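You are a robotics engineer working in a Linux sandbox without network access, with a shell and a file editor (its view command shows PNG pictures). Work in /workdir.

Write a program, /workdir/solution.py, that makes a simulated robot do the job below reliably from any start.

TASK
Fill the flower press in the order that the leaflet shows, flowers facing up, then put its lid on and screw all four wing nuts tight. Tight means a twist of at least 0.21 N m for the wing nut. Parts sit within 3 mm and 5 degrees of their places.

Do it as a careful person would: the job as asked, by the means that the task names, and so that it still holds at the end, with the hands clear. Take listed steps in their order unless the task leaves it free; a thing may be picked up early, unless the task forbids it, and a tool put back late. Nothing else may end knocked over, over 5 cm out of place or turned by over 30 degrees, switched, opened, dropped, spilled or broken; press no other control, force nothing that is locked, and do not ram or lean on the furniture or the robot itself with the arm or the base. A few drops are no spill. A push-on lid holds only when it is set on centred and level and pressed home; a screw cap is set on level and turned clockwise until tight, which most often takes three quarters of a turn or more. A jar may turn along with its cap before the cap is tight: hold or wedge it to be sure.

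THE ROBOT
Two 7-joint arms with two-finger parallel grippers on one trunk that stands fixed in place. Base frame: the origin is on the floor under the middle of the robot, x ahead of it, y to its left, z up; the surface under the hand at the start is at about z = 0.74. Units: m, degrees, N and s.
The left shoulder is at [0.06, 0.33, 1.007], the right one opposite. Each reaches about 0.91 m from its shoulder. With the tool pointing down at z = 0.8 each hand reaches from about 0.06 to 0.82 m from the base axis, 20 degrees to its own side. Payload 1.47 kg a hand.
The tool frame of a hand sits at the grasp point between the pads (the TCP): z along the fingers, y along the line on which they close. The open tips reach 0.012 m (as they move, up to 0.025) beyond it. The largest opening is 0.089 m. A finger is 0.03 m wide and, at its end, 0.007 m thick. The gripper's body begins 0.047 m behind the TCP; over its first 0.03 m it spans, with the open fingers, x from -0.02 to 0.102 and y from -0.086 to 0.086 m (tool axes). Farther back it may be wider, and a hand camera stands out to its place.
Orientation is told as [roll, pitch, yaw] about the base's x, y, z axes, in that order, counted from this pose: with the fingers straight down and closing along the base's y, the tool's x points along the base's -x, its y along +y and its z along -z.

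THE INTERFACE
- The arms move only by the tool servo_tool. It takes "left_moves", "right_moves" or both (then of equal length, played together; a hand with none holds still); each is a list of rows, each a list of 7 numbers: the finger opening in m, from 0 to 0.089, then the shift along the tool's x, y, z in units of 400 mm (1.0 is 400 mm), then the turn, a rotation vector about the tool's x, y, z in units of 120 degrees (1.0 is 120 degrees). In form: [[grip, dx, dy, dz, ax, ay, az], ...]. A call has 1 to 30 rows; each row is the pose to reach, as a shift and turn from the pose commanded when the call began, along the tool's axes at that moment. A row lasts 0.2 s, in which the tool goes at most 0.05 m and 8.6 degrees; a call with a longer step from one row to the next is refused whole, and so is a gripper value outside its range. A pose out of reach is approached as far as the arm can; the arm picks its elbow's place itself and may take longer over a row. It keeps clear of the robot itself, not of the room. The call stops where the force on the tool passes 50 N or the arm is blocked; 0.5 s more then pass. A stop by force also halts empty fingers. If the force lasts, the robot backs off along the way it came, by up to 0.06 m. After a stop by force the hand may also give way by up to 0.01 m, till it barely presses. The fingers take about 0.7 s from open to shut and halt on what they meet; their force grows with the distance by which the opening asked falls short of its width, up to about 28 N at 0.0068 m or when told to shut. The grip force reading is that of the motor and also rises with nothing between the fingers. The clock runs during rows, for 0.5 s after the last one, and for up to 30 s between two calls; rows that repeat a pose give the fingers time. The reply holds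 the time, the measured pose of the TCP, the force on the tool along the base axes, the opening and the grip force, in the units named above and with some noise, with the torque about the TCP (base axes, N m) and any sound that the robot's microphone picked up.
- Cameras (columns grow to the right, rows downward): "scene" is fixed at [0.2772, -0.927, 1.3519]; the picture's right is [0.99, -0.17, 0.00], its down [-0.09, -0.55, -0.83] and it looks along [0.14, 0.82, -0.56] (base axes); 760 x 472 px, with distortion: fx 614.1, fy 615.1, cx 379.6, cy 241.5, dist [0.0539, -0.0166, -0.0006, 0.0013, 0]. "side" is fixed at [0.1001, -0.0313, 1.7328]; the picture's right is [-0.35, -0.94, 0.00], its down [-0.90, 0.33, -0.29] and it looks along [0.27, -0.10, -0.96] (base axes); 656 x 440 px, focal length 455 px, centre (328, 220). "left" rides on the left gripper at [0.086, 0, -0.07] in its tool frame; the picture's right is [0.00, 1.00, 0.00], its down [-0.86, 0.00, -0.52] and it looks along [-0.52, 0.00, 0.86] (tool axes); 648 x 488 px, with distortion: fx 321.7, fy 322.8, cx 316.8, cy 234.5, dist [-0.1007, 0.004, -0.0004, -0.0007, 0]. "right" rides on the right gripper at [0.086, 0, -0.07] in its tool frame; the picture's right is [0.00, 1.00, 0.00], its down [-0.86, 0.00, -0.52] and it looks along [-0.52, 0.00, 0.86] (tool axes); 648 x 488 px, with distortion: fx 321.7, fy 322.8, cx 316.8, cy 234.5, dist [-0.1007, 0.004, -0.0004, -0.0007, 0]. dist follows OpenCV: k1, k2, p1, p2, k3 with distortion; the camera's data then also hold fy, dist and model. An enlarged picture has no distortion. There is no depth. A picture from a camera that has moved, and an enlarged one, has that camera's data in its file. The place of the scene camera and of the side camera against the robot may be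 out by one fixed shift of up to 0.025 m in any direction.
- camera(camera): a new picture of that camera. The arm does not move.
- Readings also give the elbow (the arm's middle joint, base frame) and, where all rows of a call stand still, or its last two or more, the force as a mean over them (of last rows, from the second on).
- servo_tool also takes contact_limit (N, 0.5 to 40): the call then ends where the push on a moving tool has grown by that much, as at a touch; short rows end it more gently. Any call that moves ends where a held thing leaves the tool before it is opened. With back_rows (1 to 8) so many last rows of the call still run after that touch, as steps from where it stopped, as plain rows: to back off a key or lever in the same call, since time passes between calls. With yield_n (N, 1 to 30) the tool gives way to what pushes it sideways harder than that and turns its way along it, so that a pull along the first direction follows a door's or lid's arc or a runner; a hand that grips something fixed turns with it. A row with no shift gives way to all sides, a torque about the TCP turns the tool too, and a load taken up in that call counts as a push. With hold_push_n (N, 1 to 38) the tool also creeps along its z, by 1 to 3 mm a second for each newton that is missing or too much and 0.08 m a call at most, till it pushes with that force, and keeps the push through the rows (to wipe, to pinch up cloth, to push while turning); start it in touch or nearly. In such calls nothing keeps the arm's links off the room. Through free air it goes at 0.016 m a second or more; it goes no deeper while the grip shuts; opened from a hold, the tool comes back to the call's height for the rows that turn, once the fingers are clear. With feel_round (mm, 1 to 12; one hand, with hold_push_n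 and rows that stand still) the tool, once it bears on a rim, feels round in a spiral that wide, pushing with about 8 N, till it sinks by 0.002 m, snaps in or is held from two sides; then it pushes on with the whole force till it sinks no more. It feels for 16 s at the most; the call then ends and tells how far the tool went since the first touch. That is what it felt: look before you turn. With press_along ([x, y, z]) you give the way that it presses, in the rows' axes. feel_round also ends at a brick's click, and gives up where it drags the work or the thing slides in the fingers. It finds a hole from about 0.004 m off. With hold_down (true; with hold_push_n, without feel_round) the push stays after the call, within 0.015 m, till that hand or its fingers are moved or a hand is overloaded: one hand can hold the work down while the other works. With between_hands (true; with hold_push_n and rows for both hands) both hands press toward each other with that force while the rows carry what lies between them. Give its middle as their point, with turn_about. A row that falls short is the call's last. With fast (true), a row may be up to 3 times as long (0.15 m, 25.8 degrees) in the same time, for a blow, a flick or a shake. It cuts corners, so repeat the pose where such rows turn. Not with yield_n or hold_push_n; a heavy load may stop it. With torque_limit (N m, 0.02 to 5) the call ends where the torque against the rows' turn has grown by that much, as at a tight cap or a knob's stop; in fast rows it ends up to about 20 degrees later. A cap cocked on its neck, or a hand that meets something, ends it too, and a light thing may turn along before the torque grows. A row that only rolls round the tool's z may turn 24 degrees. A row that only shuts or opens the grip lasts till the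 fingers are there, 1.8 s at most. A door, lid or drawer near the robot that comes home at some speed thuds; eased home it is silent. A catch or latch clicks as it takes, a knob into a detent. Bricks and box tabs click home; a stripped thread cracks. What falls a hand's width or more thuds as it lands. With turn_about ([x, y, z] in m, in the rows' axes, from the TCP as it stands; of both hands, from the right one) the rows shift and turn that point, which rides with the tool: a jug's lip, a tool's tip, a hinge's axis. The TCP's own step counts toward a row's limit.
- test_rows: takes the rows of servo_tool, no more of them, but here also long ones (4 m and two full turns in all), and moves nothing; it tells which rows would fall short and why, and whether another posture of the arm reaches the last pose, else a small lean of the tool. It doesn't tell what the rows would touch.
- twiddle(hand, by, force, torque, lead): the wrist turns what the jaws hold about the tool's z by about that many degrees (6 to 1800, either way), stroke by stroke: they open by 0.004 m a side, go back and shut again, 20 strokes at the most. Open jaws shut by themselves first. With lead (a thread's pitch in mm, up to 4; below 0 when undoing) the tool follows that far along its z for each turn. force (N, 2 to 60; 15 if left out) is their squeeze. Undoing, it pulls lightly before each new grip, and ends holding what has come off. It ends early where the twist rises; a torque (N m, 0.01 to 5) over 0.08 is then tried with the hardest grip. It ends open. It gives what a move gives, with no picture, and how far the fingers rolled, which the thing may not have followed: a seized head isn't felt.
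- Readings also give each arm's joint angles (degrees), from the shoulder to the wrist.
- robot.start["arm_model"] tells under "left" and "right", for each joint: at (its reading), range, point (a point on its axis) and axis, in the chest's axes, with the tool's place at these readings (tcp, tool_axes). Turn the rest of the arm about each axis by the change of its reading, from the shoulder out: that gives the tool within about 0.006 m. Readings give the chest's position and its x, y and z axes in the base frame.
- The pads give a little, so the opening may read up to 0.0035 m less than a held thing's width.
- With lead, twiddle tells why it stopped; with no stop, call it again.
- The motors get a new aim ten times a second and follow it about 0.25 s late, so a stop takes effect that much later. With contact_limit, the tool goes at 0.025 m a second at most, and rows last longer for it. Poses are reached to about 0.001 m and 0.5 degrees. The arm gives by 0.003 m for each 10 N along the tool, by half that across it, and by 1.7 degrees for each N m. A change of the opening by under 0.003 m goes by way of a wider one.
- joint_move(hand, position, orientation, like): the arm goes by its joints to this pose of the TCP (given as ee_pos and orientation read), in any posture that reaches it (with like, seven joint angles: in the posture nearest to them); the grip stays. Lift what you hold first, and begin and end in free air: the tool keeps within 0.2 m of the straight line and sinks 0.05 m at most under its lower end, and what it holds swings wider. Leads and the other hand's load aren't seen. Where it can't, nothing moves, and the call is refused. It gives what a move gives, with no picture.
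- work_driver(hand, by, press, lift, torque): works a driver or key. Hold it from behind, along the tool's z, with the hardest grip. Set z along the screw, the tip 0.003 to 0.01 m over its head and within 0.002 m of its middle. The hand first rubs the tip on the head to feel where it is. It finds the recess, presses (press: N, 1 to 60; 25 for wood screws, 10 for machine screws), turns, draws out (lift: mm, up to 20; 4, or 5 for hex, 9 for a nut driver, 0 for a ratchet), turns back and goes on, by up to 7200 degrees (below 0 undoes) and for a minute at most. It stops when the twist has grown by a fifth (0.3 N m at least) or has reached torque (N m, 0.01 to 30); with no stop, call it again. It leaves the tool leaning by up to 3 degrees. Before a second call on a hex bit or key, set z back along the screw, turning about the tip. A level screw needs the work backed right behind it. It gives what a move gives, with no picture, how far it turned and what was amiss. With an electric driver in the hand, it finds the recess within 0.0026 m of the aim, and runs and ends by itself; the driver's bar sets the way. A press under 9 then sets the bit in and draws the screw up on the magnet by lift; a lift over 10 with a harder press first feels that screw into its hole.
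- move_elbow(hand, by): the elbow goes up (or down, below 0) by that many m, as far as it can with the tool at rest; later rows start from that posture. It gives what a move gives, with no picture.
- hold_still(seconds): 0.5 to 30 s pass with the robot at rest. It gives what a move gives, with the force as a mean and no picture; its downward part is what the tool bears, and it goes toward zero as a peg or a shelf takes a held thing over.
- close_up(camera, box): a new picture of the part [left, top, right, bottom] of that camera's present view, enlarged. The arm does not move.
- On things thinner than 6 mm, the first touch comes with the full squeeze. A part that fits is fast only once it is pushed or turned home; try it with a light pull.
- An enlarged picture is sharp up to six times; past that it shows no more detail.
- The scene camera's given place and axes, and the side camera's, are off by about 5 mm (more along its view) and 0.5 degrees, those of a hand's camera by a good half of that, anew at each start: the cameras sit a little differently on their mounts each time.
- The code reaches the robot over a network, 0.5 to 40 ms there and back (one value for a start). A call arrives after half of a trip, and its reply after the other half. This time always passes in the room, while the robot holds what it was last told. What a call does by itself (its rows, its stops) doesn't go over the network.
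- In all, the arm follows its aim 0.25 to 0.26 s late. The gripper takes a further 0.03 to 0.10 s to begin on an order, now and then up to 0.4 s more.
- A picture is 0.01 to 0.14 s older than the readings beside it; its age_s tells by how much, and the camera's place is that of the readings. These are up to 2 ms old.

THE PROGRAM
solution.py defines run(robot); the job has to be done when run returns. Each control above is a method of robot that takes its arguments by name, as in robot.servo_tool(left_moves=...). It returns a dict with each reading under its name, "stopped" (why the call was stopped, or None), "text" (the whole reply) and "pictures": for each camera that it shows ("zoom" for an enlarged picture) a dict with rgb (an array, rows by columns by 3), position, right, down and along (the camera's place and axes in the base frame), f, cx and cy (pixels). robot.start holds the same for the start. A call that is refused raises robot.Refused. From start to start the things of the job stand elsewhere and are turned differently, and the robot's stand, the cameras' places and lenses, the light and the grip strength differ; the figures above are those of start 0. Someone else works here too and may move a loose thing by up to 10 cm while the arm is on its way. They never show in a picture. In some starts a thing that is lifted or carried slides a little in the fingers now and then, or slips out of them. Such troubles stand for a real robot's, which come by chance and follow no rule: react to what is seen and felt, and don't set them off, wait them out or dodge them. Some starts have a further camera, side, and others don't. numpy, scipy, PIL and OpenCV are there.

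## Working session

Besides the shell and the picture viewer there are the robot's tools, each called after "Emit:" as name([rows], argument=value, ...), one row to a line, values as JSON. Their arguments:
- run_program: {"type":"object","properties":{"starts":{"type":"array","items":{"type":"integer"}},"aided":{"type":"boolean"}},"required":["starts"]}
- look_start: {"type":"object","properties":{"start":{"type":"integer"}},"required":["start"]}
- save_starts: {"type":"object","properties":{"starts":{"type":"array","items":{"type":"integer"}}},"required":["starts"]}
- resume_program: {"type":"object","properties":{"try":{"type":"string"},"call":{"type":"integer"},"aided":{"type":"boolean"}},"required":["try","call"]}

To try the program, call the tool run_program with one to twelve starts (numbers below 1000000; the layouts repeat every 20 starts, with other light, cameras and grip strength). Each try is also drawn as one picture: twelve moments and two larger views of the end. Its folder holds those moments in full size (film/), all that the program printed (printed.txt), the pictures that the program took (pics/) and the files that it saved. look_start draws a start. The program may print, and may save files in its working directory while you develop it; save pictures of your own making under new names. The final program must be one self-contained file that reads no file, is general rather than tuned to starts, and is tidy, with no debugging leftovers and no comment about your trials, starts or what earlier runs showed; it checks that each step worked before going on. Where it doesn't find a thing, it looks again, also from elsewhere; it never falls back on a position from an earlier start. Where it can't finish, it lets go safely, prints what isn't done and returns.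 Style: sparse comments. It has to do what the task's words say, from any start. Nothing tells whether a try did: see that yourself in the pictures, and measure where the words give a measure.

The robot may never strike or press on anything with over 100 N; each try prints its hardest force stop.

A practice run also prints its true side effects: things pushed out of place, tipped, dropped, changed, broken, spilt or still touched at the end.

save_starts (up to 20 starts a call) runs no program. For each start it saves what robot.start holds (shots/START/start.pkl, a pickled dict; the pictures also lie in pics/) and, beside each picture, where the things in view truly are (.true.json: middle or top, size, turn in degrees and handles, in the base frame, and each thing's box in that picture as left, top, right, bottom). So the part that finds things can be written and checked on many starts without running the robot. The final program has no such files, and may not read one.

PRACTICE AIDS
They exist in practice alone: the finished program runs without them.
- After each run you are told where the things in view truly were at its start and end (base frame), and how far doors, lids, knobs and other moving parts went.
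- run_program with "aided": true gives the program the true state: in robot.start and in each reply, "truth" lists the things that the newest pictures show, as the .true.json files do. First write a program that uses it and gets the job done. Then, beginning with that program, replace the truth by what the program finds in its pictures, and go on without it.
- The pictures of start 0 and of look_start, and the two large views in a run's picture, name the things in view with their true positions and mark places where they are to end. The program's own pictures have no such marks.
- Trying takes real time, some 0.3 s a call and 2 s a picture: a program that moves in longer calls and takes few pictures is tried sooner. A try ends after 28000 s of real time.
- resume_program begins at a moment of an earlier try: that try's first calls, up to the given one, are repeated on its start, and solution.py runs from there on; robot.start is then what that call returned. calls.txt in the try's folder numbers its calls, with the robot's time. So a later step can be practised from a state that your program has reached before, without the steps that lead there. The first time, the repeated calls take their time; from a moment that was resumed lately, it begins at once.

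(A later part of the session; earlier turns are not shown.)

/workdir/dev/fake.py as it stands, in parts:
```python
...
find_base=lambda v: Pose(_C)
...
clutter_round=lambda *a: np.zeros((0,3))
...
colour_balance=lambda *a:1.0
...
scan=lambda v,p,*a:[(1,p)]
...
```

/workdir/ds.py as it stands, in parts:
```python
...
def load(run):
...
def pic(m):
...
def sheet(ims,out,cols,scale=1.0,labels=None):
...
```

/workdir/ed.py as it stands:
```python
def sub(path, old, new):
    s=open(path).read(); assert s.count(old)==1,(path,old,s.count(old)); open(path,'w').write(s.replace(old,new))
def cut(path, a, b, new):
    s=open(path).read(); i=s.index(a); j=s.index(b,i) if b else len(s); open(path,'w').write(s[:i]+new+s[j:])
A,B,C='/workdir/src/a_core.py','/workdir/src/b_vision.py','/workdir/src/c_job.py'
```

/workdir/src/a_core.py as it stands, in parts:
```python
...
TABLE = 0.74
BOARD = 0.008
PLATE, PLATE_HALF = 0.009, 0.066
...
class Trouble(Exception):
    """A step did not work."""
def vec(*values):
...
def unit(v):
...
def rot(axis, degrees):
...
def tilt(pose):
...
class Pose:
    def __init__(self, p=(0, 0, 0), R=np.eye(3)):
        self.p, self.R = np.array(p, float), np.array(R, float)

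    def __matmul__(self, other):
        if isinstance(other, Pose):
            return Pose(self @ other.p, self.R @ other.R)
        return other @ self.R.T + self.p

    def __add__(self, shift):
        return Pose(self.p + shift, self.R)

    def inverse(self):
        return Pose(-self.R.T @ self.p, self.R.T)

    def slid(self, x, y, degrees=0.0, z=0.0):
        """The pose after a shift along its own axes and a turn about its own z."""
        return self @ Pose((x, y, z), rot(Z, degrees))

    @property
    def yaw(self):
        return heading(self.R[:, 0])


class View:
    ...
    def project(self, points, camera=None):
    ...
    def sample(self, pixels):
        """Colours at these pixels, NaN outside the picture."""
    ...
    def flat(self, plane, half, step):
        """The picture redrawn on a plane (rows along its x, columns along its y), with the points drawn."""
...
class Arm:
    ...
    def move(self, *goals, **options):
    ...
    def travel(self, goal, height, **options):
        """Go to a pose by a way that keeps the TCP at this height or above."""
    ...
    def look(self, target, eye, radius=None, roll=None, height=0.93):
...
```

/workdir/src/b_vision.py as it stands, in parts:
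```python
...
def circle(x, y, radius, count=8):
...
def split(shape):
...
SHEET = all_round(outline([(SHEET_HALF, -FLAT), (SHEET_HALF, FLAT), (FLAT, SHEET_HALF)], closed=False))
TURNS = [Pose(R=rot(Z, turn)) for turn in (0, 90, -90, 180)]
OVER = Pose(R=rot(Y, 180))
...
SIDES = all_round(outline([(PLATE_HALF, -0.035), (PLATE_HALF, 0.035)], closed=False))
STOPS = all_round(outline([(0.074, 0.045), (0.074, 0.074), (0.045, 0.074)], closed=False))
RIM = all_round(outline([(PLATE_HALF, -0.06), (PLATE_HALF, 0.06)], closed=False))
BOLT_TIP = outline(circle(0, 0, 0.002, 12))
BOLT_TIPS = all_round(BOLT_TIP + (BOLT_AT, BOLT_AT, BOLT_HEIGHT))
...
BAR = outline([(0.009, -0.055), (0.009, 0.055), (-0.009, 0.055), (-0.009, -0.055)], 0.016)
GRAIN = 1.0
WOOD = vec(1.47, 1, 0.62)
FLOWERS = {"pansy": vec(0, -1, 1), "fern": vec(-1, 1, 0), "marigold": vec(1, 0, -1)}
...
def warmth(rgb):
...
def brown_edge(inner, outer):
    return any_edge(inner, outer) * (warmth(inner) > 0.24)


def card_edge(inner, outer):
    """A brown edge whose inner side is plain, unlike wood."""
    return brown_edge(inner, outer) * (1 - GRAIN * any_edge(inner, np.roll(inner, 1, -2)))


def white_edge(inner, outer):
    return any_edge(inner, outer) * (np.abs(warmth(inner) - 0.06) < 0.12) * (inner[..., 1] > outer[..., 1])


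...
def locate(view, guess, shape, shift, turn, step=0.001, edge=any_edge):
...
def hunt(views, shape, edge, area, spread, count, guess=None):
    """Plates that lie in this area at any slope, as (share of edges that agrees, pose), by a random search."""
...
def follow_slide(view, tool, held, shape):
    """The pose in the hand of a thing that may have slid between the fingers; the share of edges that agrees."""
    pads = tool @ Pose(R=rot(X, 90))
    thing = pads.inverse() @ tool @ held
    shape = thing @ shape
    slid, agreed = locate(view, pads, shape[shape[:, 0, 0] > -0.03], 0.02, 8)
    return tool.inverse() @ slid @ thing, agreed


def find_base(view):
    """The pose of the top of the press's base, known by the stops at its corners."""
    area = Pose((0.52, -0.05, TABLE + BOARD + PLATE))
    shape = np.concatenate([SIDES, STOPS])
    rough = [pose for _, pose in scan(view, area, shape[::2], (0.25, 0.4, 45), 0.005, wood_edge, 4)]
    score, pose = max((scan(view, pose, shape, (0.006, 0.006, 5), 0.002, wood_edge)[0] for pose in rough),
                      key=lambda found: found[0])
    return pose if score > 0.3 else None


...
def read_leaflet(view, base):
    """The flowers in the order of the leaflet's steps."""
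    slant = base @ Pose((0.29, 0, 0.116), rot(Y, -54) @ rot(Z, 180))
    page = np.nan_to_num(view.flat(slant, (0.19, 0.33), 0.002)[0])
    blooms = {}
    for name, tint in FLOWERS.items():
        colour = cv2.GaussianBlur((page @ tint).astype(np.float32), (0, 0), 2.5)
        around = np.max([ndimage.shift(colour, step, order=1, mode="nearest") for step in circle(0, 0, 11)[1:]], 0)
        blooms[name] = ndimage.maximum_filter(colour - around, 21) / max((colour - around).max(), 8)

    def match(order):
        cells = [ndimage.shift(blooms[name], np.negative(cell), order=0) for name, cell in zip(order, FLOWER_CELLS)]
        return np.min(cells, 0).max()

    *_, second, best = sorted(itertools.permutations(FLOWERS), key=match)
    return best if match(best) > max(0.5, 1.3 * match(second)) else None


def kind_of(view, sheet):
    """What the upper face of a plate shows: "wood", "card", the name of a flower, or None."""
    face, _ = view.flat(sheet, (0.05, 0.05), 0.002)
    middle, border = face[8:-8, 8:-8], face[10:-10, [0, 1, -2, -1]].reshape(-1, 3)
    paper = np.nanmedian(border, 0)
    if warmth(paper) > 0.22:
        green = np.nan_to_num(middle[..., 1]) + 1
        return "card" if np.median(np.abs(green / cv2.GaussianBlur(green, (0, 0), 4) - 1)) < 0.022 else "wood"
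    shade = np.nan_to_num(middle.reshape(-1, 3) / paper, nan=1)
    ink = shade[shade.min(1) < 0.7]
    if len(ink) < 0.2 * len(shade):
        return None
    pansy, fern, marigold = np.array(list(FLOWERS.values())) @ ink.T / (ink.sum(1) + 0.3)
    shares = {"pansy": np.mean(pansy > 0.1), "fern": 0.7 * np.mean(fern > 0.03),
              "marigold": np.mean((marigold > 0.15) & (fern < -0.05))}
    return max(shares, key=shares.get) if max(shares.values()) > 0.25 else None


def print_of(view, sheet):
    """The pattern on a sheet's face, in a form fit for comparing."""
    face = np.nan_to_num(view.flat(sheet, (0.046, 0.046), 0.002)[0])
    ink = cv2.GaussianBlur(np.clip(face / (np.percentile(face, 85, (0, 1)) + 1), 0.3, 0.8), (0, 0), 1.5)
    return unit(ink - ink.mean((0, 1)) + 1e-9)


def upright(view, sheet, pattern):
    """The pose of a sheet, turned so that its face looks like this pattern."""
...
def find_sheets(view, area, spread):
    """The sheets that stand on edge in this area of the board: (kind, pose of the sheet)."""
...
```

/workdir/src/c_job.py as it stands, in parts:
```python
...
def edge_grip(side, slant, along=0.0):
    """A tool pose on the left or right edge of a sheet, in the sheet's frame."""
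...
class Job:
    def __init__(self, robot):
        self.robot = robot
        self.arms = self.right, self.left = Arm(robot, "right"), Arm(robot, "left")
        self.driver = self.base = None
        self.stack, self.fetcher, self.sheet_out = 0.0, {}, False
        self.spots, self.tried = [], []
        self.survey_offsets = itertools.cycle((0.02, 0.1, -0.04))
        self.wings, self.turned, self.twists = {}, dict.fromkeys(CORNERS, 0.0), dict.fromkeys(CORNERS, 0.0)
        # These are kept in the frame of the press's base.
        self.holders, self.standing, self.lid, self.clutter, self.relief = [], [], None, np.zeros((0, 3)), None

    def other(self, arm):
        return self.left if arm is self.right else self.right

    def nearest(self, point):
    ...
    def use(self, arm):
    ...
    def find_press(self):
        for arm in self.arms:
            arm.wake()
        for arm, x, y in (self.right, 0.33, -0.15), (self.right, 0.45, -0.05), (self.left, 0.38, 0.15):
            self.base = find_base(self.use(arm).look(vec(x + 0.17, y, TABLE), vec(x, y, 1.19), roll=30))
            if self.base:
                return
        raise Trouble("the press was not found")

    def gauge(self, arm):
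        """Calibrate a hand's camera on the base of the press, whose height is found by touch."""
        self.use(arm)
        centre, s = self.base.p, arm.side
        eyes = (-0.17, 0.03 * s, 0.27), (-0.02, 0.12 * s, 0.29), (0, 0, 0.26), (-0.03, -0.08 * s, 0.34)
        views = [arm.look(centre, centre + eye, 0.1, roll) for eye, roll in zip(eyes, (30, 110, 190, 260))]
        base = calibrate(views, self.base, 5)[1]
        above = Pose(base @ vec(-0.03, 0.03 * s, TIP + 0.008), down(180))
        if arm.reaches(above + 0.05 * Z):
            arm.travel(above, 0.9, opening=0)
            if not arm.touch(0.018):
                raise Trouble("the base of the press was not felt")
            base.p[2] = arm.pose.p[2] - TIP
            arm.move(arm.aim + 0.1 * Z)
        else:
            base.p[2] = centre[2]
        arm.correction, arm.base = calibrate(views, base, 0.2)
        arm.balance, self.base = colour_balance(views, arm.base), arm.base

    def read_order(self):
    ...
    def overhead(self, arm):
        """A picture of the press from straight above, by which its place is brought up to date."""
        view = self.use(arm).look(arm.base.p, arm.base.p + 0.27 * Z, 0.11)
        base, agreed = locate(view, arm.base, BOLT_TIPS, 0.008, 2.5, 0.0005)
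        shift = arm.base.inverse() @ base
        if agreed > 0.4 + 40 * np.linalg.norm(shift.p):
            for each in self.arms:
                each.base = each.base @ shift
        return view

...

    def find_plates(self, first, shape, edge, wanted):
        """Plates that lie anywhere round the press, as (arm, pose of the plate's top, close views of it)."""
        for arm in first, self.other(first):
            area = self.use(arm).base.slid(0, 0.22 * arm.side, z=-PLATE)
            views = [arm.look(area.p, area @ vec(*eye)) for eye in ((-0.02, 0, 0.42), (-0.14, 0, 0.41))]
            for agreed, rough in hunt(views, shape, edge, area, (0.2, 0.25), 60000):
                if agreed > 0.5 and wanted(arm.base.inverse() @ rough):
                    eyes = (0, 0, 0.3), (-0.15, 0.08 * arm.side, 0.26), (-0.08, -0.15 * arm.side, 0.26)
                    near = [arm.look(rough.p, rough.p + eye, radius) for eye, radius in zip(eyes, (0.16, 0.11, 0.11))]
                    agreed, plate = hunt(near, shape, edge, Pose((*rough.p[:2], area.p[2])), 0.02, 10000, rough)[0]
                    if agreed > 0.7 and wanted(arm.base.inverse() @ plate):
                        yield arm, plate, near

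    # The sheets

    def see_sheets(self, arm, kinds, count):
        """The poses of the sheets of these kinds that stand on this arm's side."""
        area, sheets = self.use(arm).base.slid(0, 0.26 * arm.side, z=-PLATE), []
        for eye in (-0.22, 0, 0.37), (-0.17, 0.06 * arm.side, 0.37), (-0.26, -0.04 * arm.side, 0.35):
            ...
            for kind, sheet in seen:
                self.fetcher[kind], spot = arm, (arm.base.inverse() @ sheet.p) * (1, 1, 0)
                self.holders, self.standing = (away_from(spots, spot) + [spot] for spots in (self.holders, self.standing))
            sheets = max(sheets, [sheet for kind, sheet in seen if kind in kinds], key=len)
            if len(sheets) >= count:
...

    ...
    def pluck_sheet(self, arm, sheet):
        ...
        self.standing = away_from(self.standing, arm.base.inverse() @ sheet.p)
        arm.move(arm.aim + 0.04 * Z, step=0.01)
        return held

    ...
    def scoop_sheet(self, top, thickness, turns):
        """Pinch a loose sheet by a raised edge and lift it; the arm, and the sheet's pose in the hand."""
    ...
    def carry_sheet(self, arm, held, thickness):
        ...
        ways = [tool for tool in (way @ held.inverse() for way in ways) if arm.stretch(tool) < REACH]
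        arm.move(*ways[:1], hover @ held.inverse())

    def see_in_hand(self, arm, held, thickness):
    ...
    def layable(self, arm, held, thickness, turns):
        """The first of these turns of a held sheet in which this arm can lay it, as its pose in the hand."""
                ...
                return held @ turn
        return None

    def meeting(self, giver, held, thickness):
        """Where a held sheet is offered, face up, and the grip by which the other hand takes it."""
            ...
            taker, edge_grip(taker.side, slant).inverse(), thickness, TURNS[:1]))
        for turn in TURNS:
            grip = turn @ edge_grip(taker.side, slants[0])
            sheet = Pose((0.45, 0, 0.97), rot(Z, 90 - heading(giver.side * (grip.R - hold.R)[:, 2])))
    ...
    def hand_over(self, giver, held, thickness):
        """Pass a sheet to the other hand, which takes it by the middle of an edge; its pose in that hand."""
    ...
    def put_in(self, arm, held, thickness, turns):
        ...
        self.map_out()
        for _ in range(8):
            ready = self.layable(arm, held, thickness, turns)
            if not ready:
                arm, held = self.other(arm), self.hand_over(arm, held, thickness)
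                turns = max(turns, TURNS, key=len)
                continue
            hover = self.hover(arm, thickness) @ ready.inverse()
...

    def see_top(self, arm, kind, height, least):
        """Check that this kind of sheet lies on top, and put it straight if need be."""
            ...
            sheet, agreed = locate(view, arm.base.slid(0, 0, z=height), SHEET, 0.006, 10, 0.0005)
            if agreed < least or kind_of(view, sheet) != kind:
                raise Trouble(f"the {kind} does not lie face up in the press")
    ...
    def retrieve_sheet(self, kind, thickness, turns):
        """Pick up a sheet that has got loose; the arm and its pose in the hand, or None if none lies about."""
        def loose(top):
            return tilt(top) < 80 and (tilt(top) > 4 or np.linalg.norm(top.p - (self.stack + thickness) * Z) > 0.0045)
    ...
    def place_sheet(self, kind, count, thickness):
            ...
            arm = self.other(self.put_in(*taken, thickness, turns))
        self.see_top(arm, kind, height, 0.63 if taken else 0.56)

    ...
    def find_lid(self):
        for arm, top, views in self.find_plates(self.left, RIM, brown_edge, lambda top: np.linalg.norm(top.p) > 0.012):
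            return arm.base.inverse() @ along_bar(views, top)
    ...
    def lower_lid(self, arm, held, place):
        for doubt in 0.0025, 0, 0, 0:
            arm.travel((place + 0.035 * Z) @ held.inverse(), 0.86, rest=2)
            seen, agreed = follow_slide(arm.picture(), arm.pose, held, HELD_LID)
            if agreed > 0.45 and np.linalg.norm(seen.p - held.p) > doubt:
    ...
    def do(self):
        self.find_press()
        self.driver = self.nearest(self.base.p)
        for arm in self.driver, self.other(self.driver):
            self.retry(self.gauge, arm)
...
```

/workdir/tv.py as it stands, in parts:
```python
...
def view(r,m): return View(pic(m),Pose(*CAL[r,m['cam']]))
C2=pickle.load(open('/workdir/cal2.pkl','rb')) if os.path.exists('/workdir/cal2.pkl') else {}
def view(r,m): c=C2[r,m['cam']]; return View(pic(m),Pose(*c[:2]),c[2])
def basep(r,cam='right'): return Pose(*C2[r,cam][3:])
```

```bash
cd /workdir && python3 - <<'E'
from ed import *
sub(B,'< 0.022 else "wood"','< 0.029 else "wood"')
E
cat > tt5.py <<'E'
from tv import *
import tv,glob
RS=[r for r in sorted(glob.glob('/workdir/runs/027_*'))+sorted(glob.glob('/workdir/runs/025_*')) if (r,'right') in C2]
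D=[];ims=[]
for r in RS:
    M=load(r); pat={}
    for m in [m for m in M if m['tag']=='see_sheets' and m['cam']=='right'][:1]:
        V=view(r,m)
        for k,p in find_sheets(V,basep(r,m['cam']).slid(0,-.26,z=-PLATE),(.16,.15,0)): pat.setdefault(k,(V,p))
    for m in M:
        if m['tag'] not in('see_in_hand','overhead'): continue
        T=m['reply']['truth']
        for t in T:
            k=t['name'].split()[0]
            if k not in pat: continue
            c=np.array(t['centre'])
            if m['tag']=='see_in_hand' and c[2]>.83 and t['tilt']<30 or m['tag']=='overhead' and t['tilt']==0 and not any(np.hypot(*(u['centre']-c)[:2])<.1 and u['centre'][2]>c[2] and 'base' not in u['name'] and 'nut' not in u['name'] for u in T):
                s=1 if m['cam']=='right' else -1
                P=Pose(t['centre'],rot(X,s*t['tilt'])@rot(Z,t['yaw']+90)); V=view(r,m)
                P=locate(V,P,SHEET,.003,3)[0]
                D.append((k,pat[k],V,P))
def pr(view,sheet,sg,lo,hi):
    face=np.nan_to_num(view.flat(sheet,(0.046,0.046),0.002)[0])
    ink=cv2.GaussianBlur(np.clip(face/(np.percentile(face,85,(0,1))+1),lo,hi),(0,0),sg)
    return unit(ink-ink.mean((0,1))+1e-9)
for par in ((1,.3,.8),(1.5,.3,.8),(2.5,.3,.8),(1.5,.5,.7),(1.5,.1,.9)):
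  o=[]
  for k in FLOWERS:
    F=np.array([[(pr(V,P@T,*par)*pr(*pat,*par)).sum() for T in TURNS] for kk,pat,V,P in D if kk==k])
    o+=[k,len(F),np.percentile(F[:,0],(0,50)),np.percentile(F[:,0]-F[:,1:].max(1),(0,10,50))]
  print(par,*o)
for k in FLOWERS:
    for kk,pat,V,P in [d for d in D if d[0]==k][:5]: ims+=[pat[0].flat(pat[1],(.06,.06),.001)[0],V.flat(P,(.06,.06),.001)[0]]
sheet(ims,'v/a.png',10,1)
E
time python3 tt5.py
```

```text
Traceback (most recent call last):
  File "/workdir/tt5.py", line 30, in <module>
    o+=[k,len(F),np.percentile(F[:,0],(0,50)),np.percentile(F[:,0]-F[:,1:].max(1),(0,10,50))]
                               ~^^^^^
IndexError: too many indices for array: array is 1-dimensional, but 2 were indexed

real	0m14.054s
user	0m14.026s
sys	0m0.208s
```

View /workdir/v/a.png

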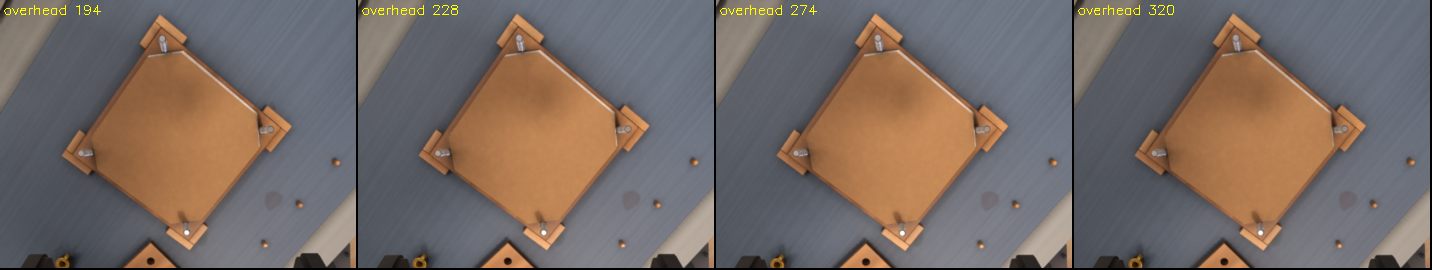

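```bash
cd /workdir && python3 -c "
from ds import *
import collections
print(collections.Counter(m['tag'] for m in load('runs/025_start76')))"; sed -i "s/m\['tag'\]=='see_sheets' and/m['tag'].startswith(('see_sheet','take_sheet','find_sheet')) and/" tt5.py; python3 tt5.py
```

```text
Counter({'see_nut': 12, 'overhead': 11, 'gauge': 8, 'find_sheet': 6, 'see_in_hand': 6, 'peek_start_nut': 4, 'find_press': 3, 'survey': 3, 'peek_put_nut': 2, 'read_order': 1, 'find_lid': 1, 'take_lid': 1, 'lower_lid': 1})
(1, 0.3, 0.8) pansy 34 [0.64 0.95] [0.23 0.38 0.44] fern 23 [0.52 0.95] [0.16 0.23 0.37] marigold 32 [0.52 0.93] [0.35 0.37 0.54]
(1.5, 0.3, 0.8) pansy 34 [0.61 0.96] [0.17 0.33 0.38] fern 23 [0.51 0.96] [0.13 0.2  0.33] marigold 32 [0.51 0.95] [0.31 0.38 0.53]
(2.5, 0.3, 0.8) pansy 34 [0.57 0.97] [0.07 0.24 0.3 ] fern 23 [0.49 0.98] [0.09 0.16 0.27] marigold 32 [0.48 0.96] [0.24 0.38 0.51]
(1.5, 0.5, 0.7) pansy 34 [0.53 0.96] [0.13 0.32 0.37] fern 23 [0.39 0.95] [0.07 0.16 0.33] marigold 32 [0.48 0.95] [0.3  0.35 0.5 ]
(1.5, 0.1, 0.9) pansy 34 [0.62 0.94] [0.14 0.27 0.33] fern 23 [0.55 0.96] [0.13 0.2  0.31] marigold 32 [0.47 0.93] [0.22 0.37 0.5 ]
```

```bash
cd /workdir && python3 - <<'E'
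from ed import *
sub(B,'0.3, 0.8), (0, 0), 1.5)','0.3, 0.8), (0, 0), 1)')
E
cat > tt6.py <<'E'
from tv import *
import tv,glob
from multiprocessing import Pool
C=[]
for r in sorted(glob.glob('/workdir/runs/02[67]_start*')):
    if (r,'right') not in C2: continue
    M=load(r); W=[m for m in M if m['tag'] in('wide','retrieve_sheet') and m['key']!='zoom']; seen=[]
    for a,b in zip(W[::2],W[1::2]):
        if a['cam']!='left': continue
        base=basep(r,'left')
        for t in a['reply']['truth']:
            c=np.array(t['centre'])
            if 'card' in t['name'] and t['tilt']!=90 and np.hypot(*(c-base.p)[:2])>.006 and seen.count(tuple(c))<1 and ('130' not in r or len(seen)<4):
                seen.append(tuple(c)); C.append((r,a,b,c))
def job(x):
    (r,a,b,c),g=x; tv.GRAIN=g; cv2.setNumThreads(1)
    base=basep(r,'left'); y=.22 if (c-base.p)[1]>.11 else 0
    V=[view(r,a),view(r,b)]
    F=hunt(V,SHEET,tv.card_edge,base.slid(0,y,z=-PLATE),(.2,.16),50000)
    return ' '.join('%s%.2f%s'%('*' if np.linalg.norm(p.p-c)<.008 else '',ag,(kind_of(V[1],p) or '-')[0]) for ag,p in F[:4])
with Pool(2) as P:
    R=P.map(job,[(c,g) for c in C for g in (0,1)])
for k,c in enumerate(C): print(c[0][-3:],np.round((c[3]-basep(c[0]).p)*1000),'|',R[2*k],'|',R[2*k+1])
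E
time OMP_NUM_THREADS=1 python3 tt6.py
```

```text
103 [-31. 266.   9.] | *0.97c | *0.97c
t80 [ 44. 332.   4.] | *0.95c 0.61w 0.56w 0.52w | *0.97c 0.43w 0.41w 0.32w
t81 [-34. 255.   8.] | *0.97c | *0.97c
t84 [-23. 242.   6.] | *1.00c | *1.00c
t85 [-22. 228.   8.] | *1.00c | *1.00c *0.70c 0.65c
t86 [-25. 257.   3.] | *0.86c | *0.88c
t89 [-13. 228.  11.] | *0.98c | *0.98c
t90 [-71. 285.   2.] | *0.99c 0.61w 0.57w | *0.99c
t91 [ 41. 323.   4.] | *0.94c 0.59w 0.59w 0.58w | *0.94c 0.30w
t92 [-47.  95.  21.] | *1.00c | *1.00c
120 [-31. 329.   4.] | *0.95c 0.59w 0.57w 0.52w | *0.95c 0.57w 0.52w
120 [-38. 183.   7.] | *0.95c | *0.95c
121 [-28. 353.   7.] | *0.95c 0.61w 0.60w 0.59w | *0.95c 0.60w
122 [-12. 132.  11.] | *0.97c 0.67c | *0.98c
125 [-35. 319.   4.] | *0.93c 0.43w 0.17w | *0.93c 0.45w 0.43w 0.39w
127 [13. 63. 20.] | 0.53w 0.50w 0.50w 0.49w | 0.59w 0.55w 0.49w 0.48w
127 [18. 64. 21.] | 0.55w 0.51w 0.50w 0.48w | 0.57w 0.55w 0.52w 0.51w
129 [-19. 282.  11.] | *0.94c 0.53w 0.48w | *0.94c 0.60c
130 [-1.  8. 23.] | 0.59w 0.53w 0.52w 0.48w | *0.69w 0.61w 0.55w 0.44w
130 [-24. -24.   1.] | 0.59w 0.53w 0.52w 0.48w | 0.69w 0.61w 0.55w 0.44w
130 [ 7. 28. 26.] | 0.64w 0.61w 0.58w 0.55w | *0.70c 0.68w 0.53w 0.53w
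130 [13. 37. 28.] | 0.59w 0.59w 0.39w 0.20w | *0.69c 0.64w 0.58w 0.42w
real	2m2.597s
user	3m6.060s
sys	0m32.413s
```

```bash
cd /workdir && cat > tt7.py <<'E'
from tv import *
import tv
r='/workdir/runs/027_start127'; M={m['n']:m for m in load(r)}
base=basep(r,'left'); print(base.p,basep(r).p)
for g in 0,1,1.5:
  tv.GRAIN=g
  for ns in (80,105),(80,111):
    V=[view(r,M[n]) for n in ns]
    F=hunt(V,SHEET,tv.card_edge,base.slid(0,0,z=-PLATE),(.2,.16),50000)
    print(g,ns,[(round(a,2),np.round((p.p-base.p)*1000),kind_of(V[0],p)) for a,p in F[:2]])
E
python3 tt7.py | sed 's/np.float64//g; s/array//g'
```

```text
[ 0.48 -0.04  0.76] [ 0.48 -0.04  0.76]
0 (80, 105) [((0.48), ([ -4., -10., -16.]), 'card'), ((0.47), ([-10.,  -8.,   0.]), 'wood')]
0 (80, 111) [((0.9), ([14., 62., 25.]), None), ((0.42), ([-8., -6.,  4.]), 'wood')]
1 (80, 105) [((0.38), ([-6., -7., -2.]), 'wood'), ((0.36), ([-10.,  -8.,   2.]), 'wood')]
1 (80, 111) [((0.9), ([14., 62., 25.]), None), ((0.49), ([15., 59.,  7.]), None)]
1.5 (80, 105) [((0.48), ([ 7., -9.,  3.]), 'card'), ((0.39), ([10., -8., -4.]), 'card')]
1.5 (80, 111) [((0.9), ([14., 62., 25.]), None), ((0.62), ([17., 62., 12.]), None)]
```

```bash
cd /workdir && cat > tt8.py <<'E'
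from tv import *
W={}
for r in sorted(glob.glob('/workdir/runs/02[567]_start*')):
    if (r,'right') not in C2: continue
    for m in load(r):
        if m['tag'] not in('wide','near','retrieve_sheet','see_in_hand'): continue
        V=None
        for t in m['reply']['truth']:
            c=np.array(t['centre'])
            if ('card' in t['name'] or 'blot' in t['name']) and t['tilt']!=90 and (np.hypot(*(c-basep(r).p)[:2])>.02 or c[2]>.777) and (m['tag']!='see_in_hand' or c[2]>.83):
                V=V or view(r,m)
                s=V.sample(V.project(c+np.array([[(x,y,0) for x,y in circle(0,0,.047,24)]])))[0]
                if np.isnan(s).any(): continue
                col=np.median(s,0); W.setdefault('card' if 'card' in t['name'] else 'blot',[]).append((warmth(col),r[-3:],m['n'],col.round()))
for k,v in W.items():
    v.sort(key=lambda x:x[0]); print(k,len(v),np.percentile([x[0] for x in v],(0,2,10,50,90,98,100)),v[:3] if k=='card' else v[-3:])
E
python3 tt8.py | sed 's/np.float32//g; s/array//g; s/, dtype=float32//g'
```

```text
blot 186 [-0.07 -0.05 -0.    0.07  0.11  0.32  0.35] [((0.3419456), '130', 700, ([159., 111.,  73.])), ((0.34707943), '130', 692, ([214., 154.,  98.])), ((0.35392404), '130', 698, ([190., 135.,  85.]))]
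card 301 [0.02 0.02 0.17 0.36 0.38 0.38 0.39] [((0.016026363), '130', 488, ([241., 238., 233.])), ((0.01615574), '130', 331, ([227., 225., 220.])), ((0.01738272), '130', 234, ([212., 210., 204.]))]
```

```bash
cd /workdir && sed -i "s/    if (r,'right') not in C2: continue/    if (r,'right') not in C2 or '130' in r: continue/" tt8.py && python3 tt8.py | sed 's/np.float32//g; s/array//g; s/, dtype=float32//g'; python3 - <<'E'
from tv import *
r='/workdir/runs/027_start127'; M={m['n']:m for m in load(r)}
for n in 78,80,82,84,111:
    V=view(r,M[n]); c=basep(r).p+(.014,.062,.025); p=V.project(c).astype(int); print(n,pic(M[n])['rgb'][p[1],p[0]],V.rgb[p[1],p[0]].round(),warmth(V.rgb[p[1],p[0]]))
E
```

```text
blot 127 [-0.07 -0.06 -0.    0.06  0.1   0.12  0.12] [((0.11661102), '120', 115, ([259., 237., 203.])), ((0.117402196), 't90', 196, ([239., 214., 187.])), ((0.11796439), 't90', 194, ([230., 206., 179.]))]
card 200 [0.21 0.23 0.31 0.36 0.38 0.38 0.39] [((0.209894), '127', 181, ([255., 219., 163.])), ((0.21001436), '127', 365, ([255., 219., 163.])), ((0.218656), '127', 80, ([255., 215., 160.]))]
78 [255 242 166] [255. 241. 178.] 0.16981295
80 [255 216 149] [255. 216. 160.] 0.21842411
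82 [230 171 106] [230. 171. 114.] 0.3179612
84 [237 175 108] [238. 175. 117.] 0.32367945
111 [222 164 100] [223. 164. 108.] 0.32636198
```

```bash
cd /workdir && python3 - <<'E'
from ed import *
sub(B,'GRAIN = 1.0\nWOOD = vec(1.47, 1, 0.62)','WOOD, BROWN = vec(1.47, 1, 0.62), 0.16')
sub(B,'(1 - GRAIN * any_edge','(1 - any_edge')
sub(B,'(warmth(inner) > 0.24)','(warmth(inner) > BROWN)')
sub(B,'(np.abs(warmth(inner) - 0.06) < 0.12)','(warmth(inner).clip(-0.1) ** 2 < BROWN ** 2) * (warmth(inner) > -0.09)')
sub(B,'(warmth(inner).clip(-0.1) ** 2 < BROWN ** 2) * (warmth(inner) > -0.09)','(np.abs(warmth(inner) - 0.04) < 0.13)')
sub(B,'warmth(paper) > 0.22','warmth(paper) > BROWN')
sub(B,'''    slid, agreed = locate(view, pads, shape[shape[:, 0, 0] > -0.03], 0.02, 8)
''','''    shape = shape[shape[:, 0, 0] > -0.03]
    slid, agreed = locate(view, scan(view, pads, shape, (0.065, 0.01, 10), 0.002, any_edge)[0][1], shape, 0.003, 3)
''')
sub(B,'''def find_base(view):
    """The pose of the top of the press's base, known by the stops at its corners."""
    area = Pose((0.52, -0.05, TABLE + BOARD + PLATE))
    shape = np.concatenate([SIDES, STOPS])
    rough = [pose for _, pose in scan(view, area, shape[::2], (0.25, 0.4, 45), 0.005, wood_edge, 4)]
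    score, pose = max((scan(view, pose, shape, (0.006, 0.006, 5), 0.002, wood_edge)[0] for pose in rough),
                      key=lambda found: found[0])
    return pose if score > 0.3 else None
''','''def find_base(view, area, spread):
    """The best match in this area for the top of the press's base, known by the stops at its corners; (score, pose)."""
    rough = [pose for _, pose in scan(view, area, BASE[::2], spread, 0.005, wood_edge, 4)]
    return max((scan(view, pose, BASE, (0.006, 0.006, 5), 0.002, wood_edge)[0] for pose in rough),
               key=lambda found: found[0])
''')
sub(B,'RIM = all_round','BASE = np.concatenate([SIDES, STOPS])\nRIM = all_round')
sub(B,'''    shape = np.concatenate([SIDES, STOPS])
    scans = [[scan(view, base + z * Z, shape,''','''    scans = [[scan(view, base + z * Z, BASE,''')

sub(C,'''        self.driver = self.base = None
        self.stack, self.fetcher, self.sheet_out = 0.0, {}, False
''','''        self.driver = None
        self.stack, self.fetcher, self.patterns, self.sheet_out = 0.0, {}, {}, False
''')
sub(C,'''    def other(self, arm):''','''    @property
    def base(self):
        return self.driver.base

    def other(self, arm):''')
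cut(C,'''        for arm, x, y in (self.right, 0.33''','''    def gauge''','''        for arm, x, y in (self.right, 0.33, -0.15), (self.right, 0.45, -0.05), (self.left, 0.38, 0.15):
            view = self.use(arm).look(vec(x + 0.17, y, TABLE), vec(x, y, 1.19), roll=30)
            score, base = find_base(view, Pose((0.52, -0.05, TABLE + BOARD + PLATE)), (0.25, 0.4, 45))
            if score > 0.3:
                self.driver = self.nearest(base.p)
                self.driver.base = base
                return
        raise Trouble("the press was not found")

''')
sub(C,'''        arm.balance, self.base = colour_balance(views, arm.base), arm.base
''','''        arm.balance = colour_balance(views, arm.base)
''')
sub(C,'''        self.find_press()
        self.driver = self.nearest(self.base.p)
''','''        self.find_press()
''')
cut(C,'''        base, agreed = locate(view, arm.base, BOLT_TIPS''','''        return view''','''        for guess in arm.base, find_base(view, arm.base, (0.05, 0.05, 10))[1]:
            base, agreed = locate(view, guess, BOLT_TIPS, 0.008, 2.5, 0.0005)
            shift = arm.base.inverse() @ base
            if agreed > min(0.45 + 40 * np.linalg.norm(shift.p), 0.65):
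                for each in self.arms:
                    each.base = each.base @ shift
                break
''')
cut(C,'''    def find_plates''','''    # The sheets''','''    def find_plates(self, first, shape, edge, wanted):
        """Plates that lie anywhere round the press, as (arm, pose of the plate's top, close views of it)."""
        for arm, y in (first, 0.25), (first, 0), (self.other(first), 0.25):
            area = self.use(arm).base.slid(0, y * arm.side, z=-PLATE)
            views = [arm.look(area.p, area @ vec(*eye)) for eye in ((-0.02, 0, 0.42), (-0.14, 0, 0.41))]
            for agreed, rough in hunt(views, shape, edge, area, (0.2, 0.18), 50000):
                if agreed > 0.5 and wanted(arm.base.inverse() @ rough, {kind_of(view, rough) for view in views}):
                    eyes = (0, 0, 0.3), (-0.15, 0.08 * arm.side, 0.26), (-0.08, -0.15 * arm.side, 0.26)
                    near = [arm.look(rough.p, rough.p + eye, radius) for eye, radius in zip(eyes, (0.16, 0.11, 0.11))]
                    agreed, plate = hunt(near, shape, edge, Pose((*rough.p[:2], area.p[2])), 0.02, 10000, rough)[0]
                    if agreed > 0.7 and wanted(arm.base.inverse() @ plate, {kind_of(view, plate) for view in near}):
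                        yield arm, plate, near

''')
sub(C,'''                self.fetcher[kind], spot = arm, (arm.base.inverse() @ sheet.p) * (1, 1, 0)
''','''                self.fetcher[kind], spot = arm, (arm.base.inverse() @ sheet.p) * (1, 1, 0)
                self.patterns.setdefault(kind, print_of(view, sheet))
''')
sub(C,'arm.move(arm.aim + 0.04 * Z, step=0.01)\n        return held','arm.move(arm.aim + 0.065 * Z, step=0.01)\n        return held')
sub(C,'''        arm.move(*ways[:1], hover @ held.inverse())
''','''        arm.move(*ways[:1], step=0.01, contact_limit=4)
        arm.move(hover @ held.inverse())
''')
sub(C,'''        for turn in TURNS:
            grip = turn @ edge_grip(taker.side, slants[0])''','''        for turn in (0, 90, -90, 180):
            grip = Pose(R=rot(Z, turn * taker.side)) @ edge_grip(taker.side, slants[0])''')
sub(C,'''        for _ in range(8):
            ready = self.layable(arm, held, thickness, turns)
            if not ready:
                arm, held = self.other(arm), self.hand_over(arm, held, thickness)
                turns = max(turns, TURNS, key=len)
                continue''','''        for rounds in range(9):
            ready = self.layable(arm, held, thickness, turns if rounds < 5 else turns + TURNS)
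            if not ready:
                arm, held = self.other(arm), self.hand_over(arm, held, thickness)
                continue''')
sub(C,'def see_top(self, arm, kind, height, least):','def see_top(self, arm, kind, height):')
sub(C,'agreed < least or','agreed < 0.72 or')
sub(C,'height, 0.63 if taken else 0.56)','height)')
cut(C,'''        def loose(top):''','''        return None

    def place_sheet''','''        def loose(top, faces):
            astray = tilt(top) > 4 or np.linalg.norm(top.p - (self.stack + thickness) * Z) > 0.0045
            return astray and tilt(top) < 80 and (kind in faces or faces == {None})

        for arm, top, views in self.find_plates(self.fetcher[kind], SHEET, card_edge if kind == "card" else white_edge, loose):
            self.clutter = arm.base.inverse() @ clutter_round(views[0], top, Pose((*top.p[:2], arm.base.p[2] - 0.003)))
            face = Pose() if any(kind_of(view, top) for view in views) else OVER
            top = arm.base.inverse() @ upright(views[0], top, self.patterns[kind])
            arm, held = self.scoop_sheet(top, thickness, [face @ turn for turn in turns])
            return arm, held @ face
''')
sub(C,'lambda top: np.linalg.norm(top.p) > 0.012):','lambda top, _: np.linalg.norm(top.p) > 0.012):')
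sub(C,'''            arm.travel((place + 0.035 * Z) @ held.inverse(), 0.86, rest=2)
''','''            above = (place + 0.035 * Z) @ held.inverse()
            arm.travel(above, above.p[2] + 0.01, rest=2)
''')
E
grep -n "see_in_hand" src/c_job.py; cat dev/fake.py | head -70; cat mockall.sh
```

```text
363:    def see_in_hand(self, arm, held, thickness):
405:        held = self.see_in_hand(giver, held, thickness)
429:            held = self.see_in_hand(arm, ready, thickness)
TT=M.start['truth']; _C=vec(*things(TT,'base')[0]['centre']); _C[2]=0.757
find_base=lambda v: Pose(_C)
calibrate=lambda v,b,d: (Pose(),Pose(_C))
read_leaflet=lambda v,b: ('pansy','fern','marigold')
_GONE=[]
find_sheets=lambda v,a,s: [(t['name'].split()[0].replace('corrugated','card'),Pose(t['centre'],STANDING.R)) for t in TT if t['tilt']>80 and 'nut' not in t['name'] and abs(t['centre'][1]-a.p[1])<.2 and all(np.linalg.norm(t['centre']-g)>.02 for g in _GONE)]
_pl=Job.pluck_sheet
def _pluck(s,arm,sheet): _GONE.append(sheet.p); return _pl(s,arm,sheet)
Job.pluck_sheet=_pluck
locate=lambda v,g,*a: (g,1.0)
kind_of=lambda v,s: 'card'
_kind=[None]; _st=Job.see_top
def _see_top(s,arm,kind,*a): _kind[0]=kind; return _st(s,arm,kind,*a)
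Job.see_top=_see_top; kind_of=lambda v,s:_kind[0]
refine=lambda v,p,*a:(p,1.0)
_l=things(TT,'lid')[0]; _rg=np.random.default_rng(int(_C[0]*1000)); _LO=[0]
def hunt(v,shape,edge,area,spread,count,guess=None):
    if shape is RIM: return [(1.0,Pose((*_l['centre'][:2],.757),rot(Z,_l['yaw']+90)))]
    if guess: return [(1.0,guess)]
    a=_rg.uniform(0,360); t=_rg.choice([0,12,12]); y=.27 if edge is brown_edge else -.2
    return [(1.0,Pose(_C+(.05,y,-.007+t*.001),rot(rot(Z,a)@X,t)@rot(Z,_rg.uniform(0,90))))]
clutter_round=lambda *a: np.zeros((0,3))
_ps=Job.place_sheet
def _place(s,kind,*a): _kind[0]=kind; return _ps(s,kind,*a)
Job.place_sheet=_place
along_bar=lambda v,p:p
_lio=Job.lid_is_on; _lc=[0]
def _lid_on(s): _lio(s); _lc[0]+=1; return _lc[0]>1
Job.lid_is_on=_lid_on
def _nut(t):
    R=rot(Z,t['yaw'])
    if t['tilt']>45: R=min((R@rot(Z,f)@rot(X,t['tilt']) for f in (0,180)),key=lambda R:R[0,2])
    return Pose(vec(*t['centre'])-R@NUT_MIDDLE,R)
_N=[_nut(t) for t in things(TT,'nut')]
def _disc(p,r): g=np.mgrid[-r:r+1,-r:r+1].reshape(2,-1).T; g=g[np.hypot(*g.T)<=r]; return p+np.c_[g,0*g[:,0]]/1000
def _box(p,a,b): g=np.mgrid[-a:a+1:2,-b:b+1:2].reshape(2,-1).T; return p+np.c_[g,0*g[:,0]]/1000
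_H=[_box(_C+(x,y,0),10,25) for x,y in [(-.12,.325),(-.045,.325),(.03,.325),(.0345,-.175),(-.0405,-.315),(-.1155,-.19)]]+[_box(_C,76,76)]
_flip=[0]
def brass_spots(v,plane,*a): return [(0.9,n@NUT_MIDDLE) for n in _N],np.concatenate([_disc(n@NUT_MIDDLE,12) for n in _N]+_H)
colour_balance=lambda *a:1.0
follow_slide=lambda v,t,h,s:(h,1.0)
scan=lambda v,p,*a:[(1,p)]
def fit_nut(v,spot): n=min(_N,key=lambda n:np.linalg.norm(n.p-spot)); _L[0]=n; return n,0.9
_L=[0]
_pn=Job.put_nut
def _put(s,arm,held,place,o):
    _N.remove(_L[0]); _N.append(Pose(place.p*(1,1,0)+(0,0,.748),rot(Z,place.yaw)) if tilt(place)<45 else Pose(place.p*(1,1,0)+(0,0,.7573),rot(Z,heading(place.R[:,2])+90)@rot(X,119))); return _pn(s,arm,held,place,o)
Job.put_nut=_put
Arm.check_grip=lambda *a:None
_sn=Job.start_nut
_ON=[]
nut_on_bolt=lambda v,b,c: 33.0 if any(np.linalg.norm((b@vec(c[0]*.053,c[1]*.053,.031))-p)<.01 for p in _ON) else None
def _start(s,*a): _sn(s,*a); _N.remove(_L[0]); _ON.append(a[1]); return True
Job.start_nut=_start
# clearance of the carry
_cs=Job.carry_sheet
def _carry(s,arm,held,th):
    rec=[]; pl=Arm.play
    def play(a,steps,**k): rec.extend(steps); return pl(a,steps,**k)
    Arm.play=play
    try: r=_cs(s,arm,held,th)
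    finally: Arm.play=pl
    if not rec: return r
    rest=[vec(*t['centre']) for t in TT if t['tilt']>80 and 'nut' not in t['name'] and all(np.linalg.norm(t['centre']-h)>.02 for h in _GONE)]
    def dist(P): return min([np.linalg.norm(np.maximum(np.abs(P-c)-(0.0015,.06,.06),0),axis=1).min() for c in rest]+[1])
    hp=hand_points(0.003)
    log('   CARRY hand-sheet %.0f sheet-sheet %.0f hand z %.0f sheet z %s stretch %.3f'%(1000*min(dist(p@hp) for p,_ in rec),1000*min(dist(p@held@SHEET[:,0]) for p,_ in rec),1000*min((p@hp)[:,2].min()-.748 for p,_ in rec),[int(1000*((p@held@SHEET[:,0])[:,2].min()-.748)) for p,_ in rec[::3]],max(arm.stretch(p) for p,_ in rec)))
    return r
Job.carry_sheet=_carry
for k in ${@:-$(seq 0 19)}; do python3 mock.py $k > /tmp/o.txt 2>&1; echo "== $k $(cat /tmp/o.txt | tail -2 | cut -c1-200) puts $(grep -c ' put_nut (' /tmp/mock/log.txt) trouble $(grep -c TROUBLE /tmp/mock/log.txt) $(tail -1 /tmp/mock/log.txt)"; cp /tmp/mock/log.txt /tmp/mock/log$k.txt; done
```

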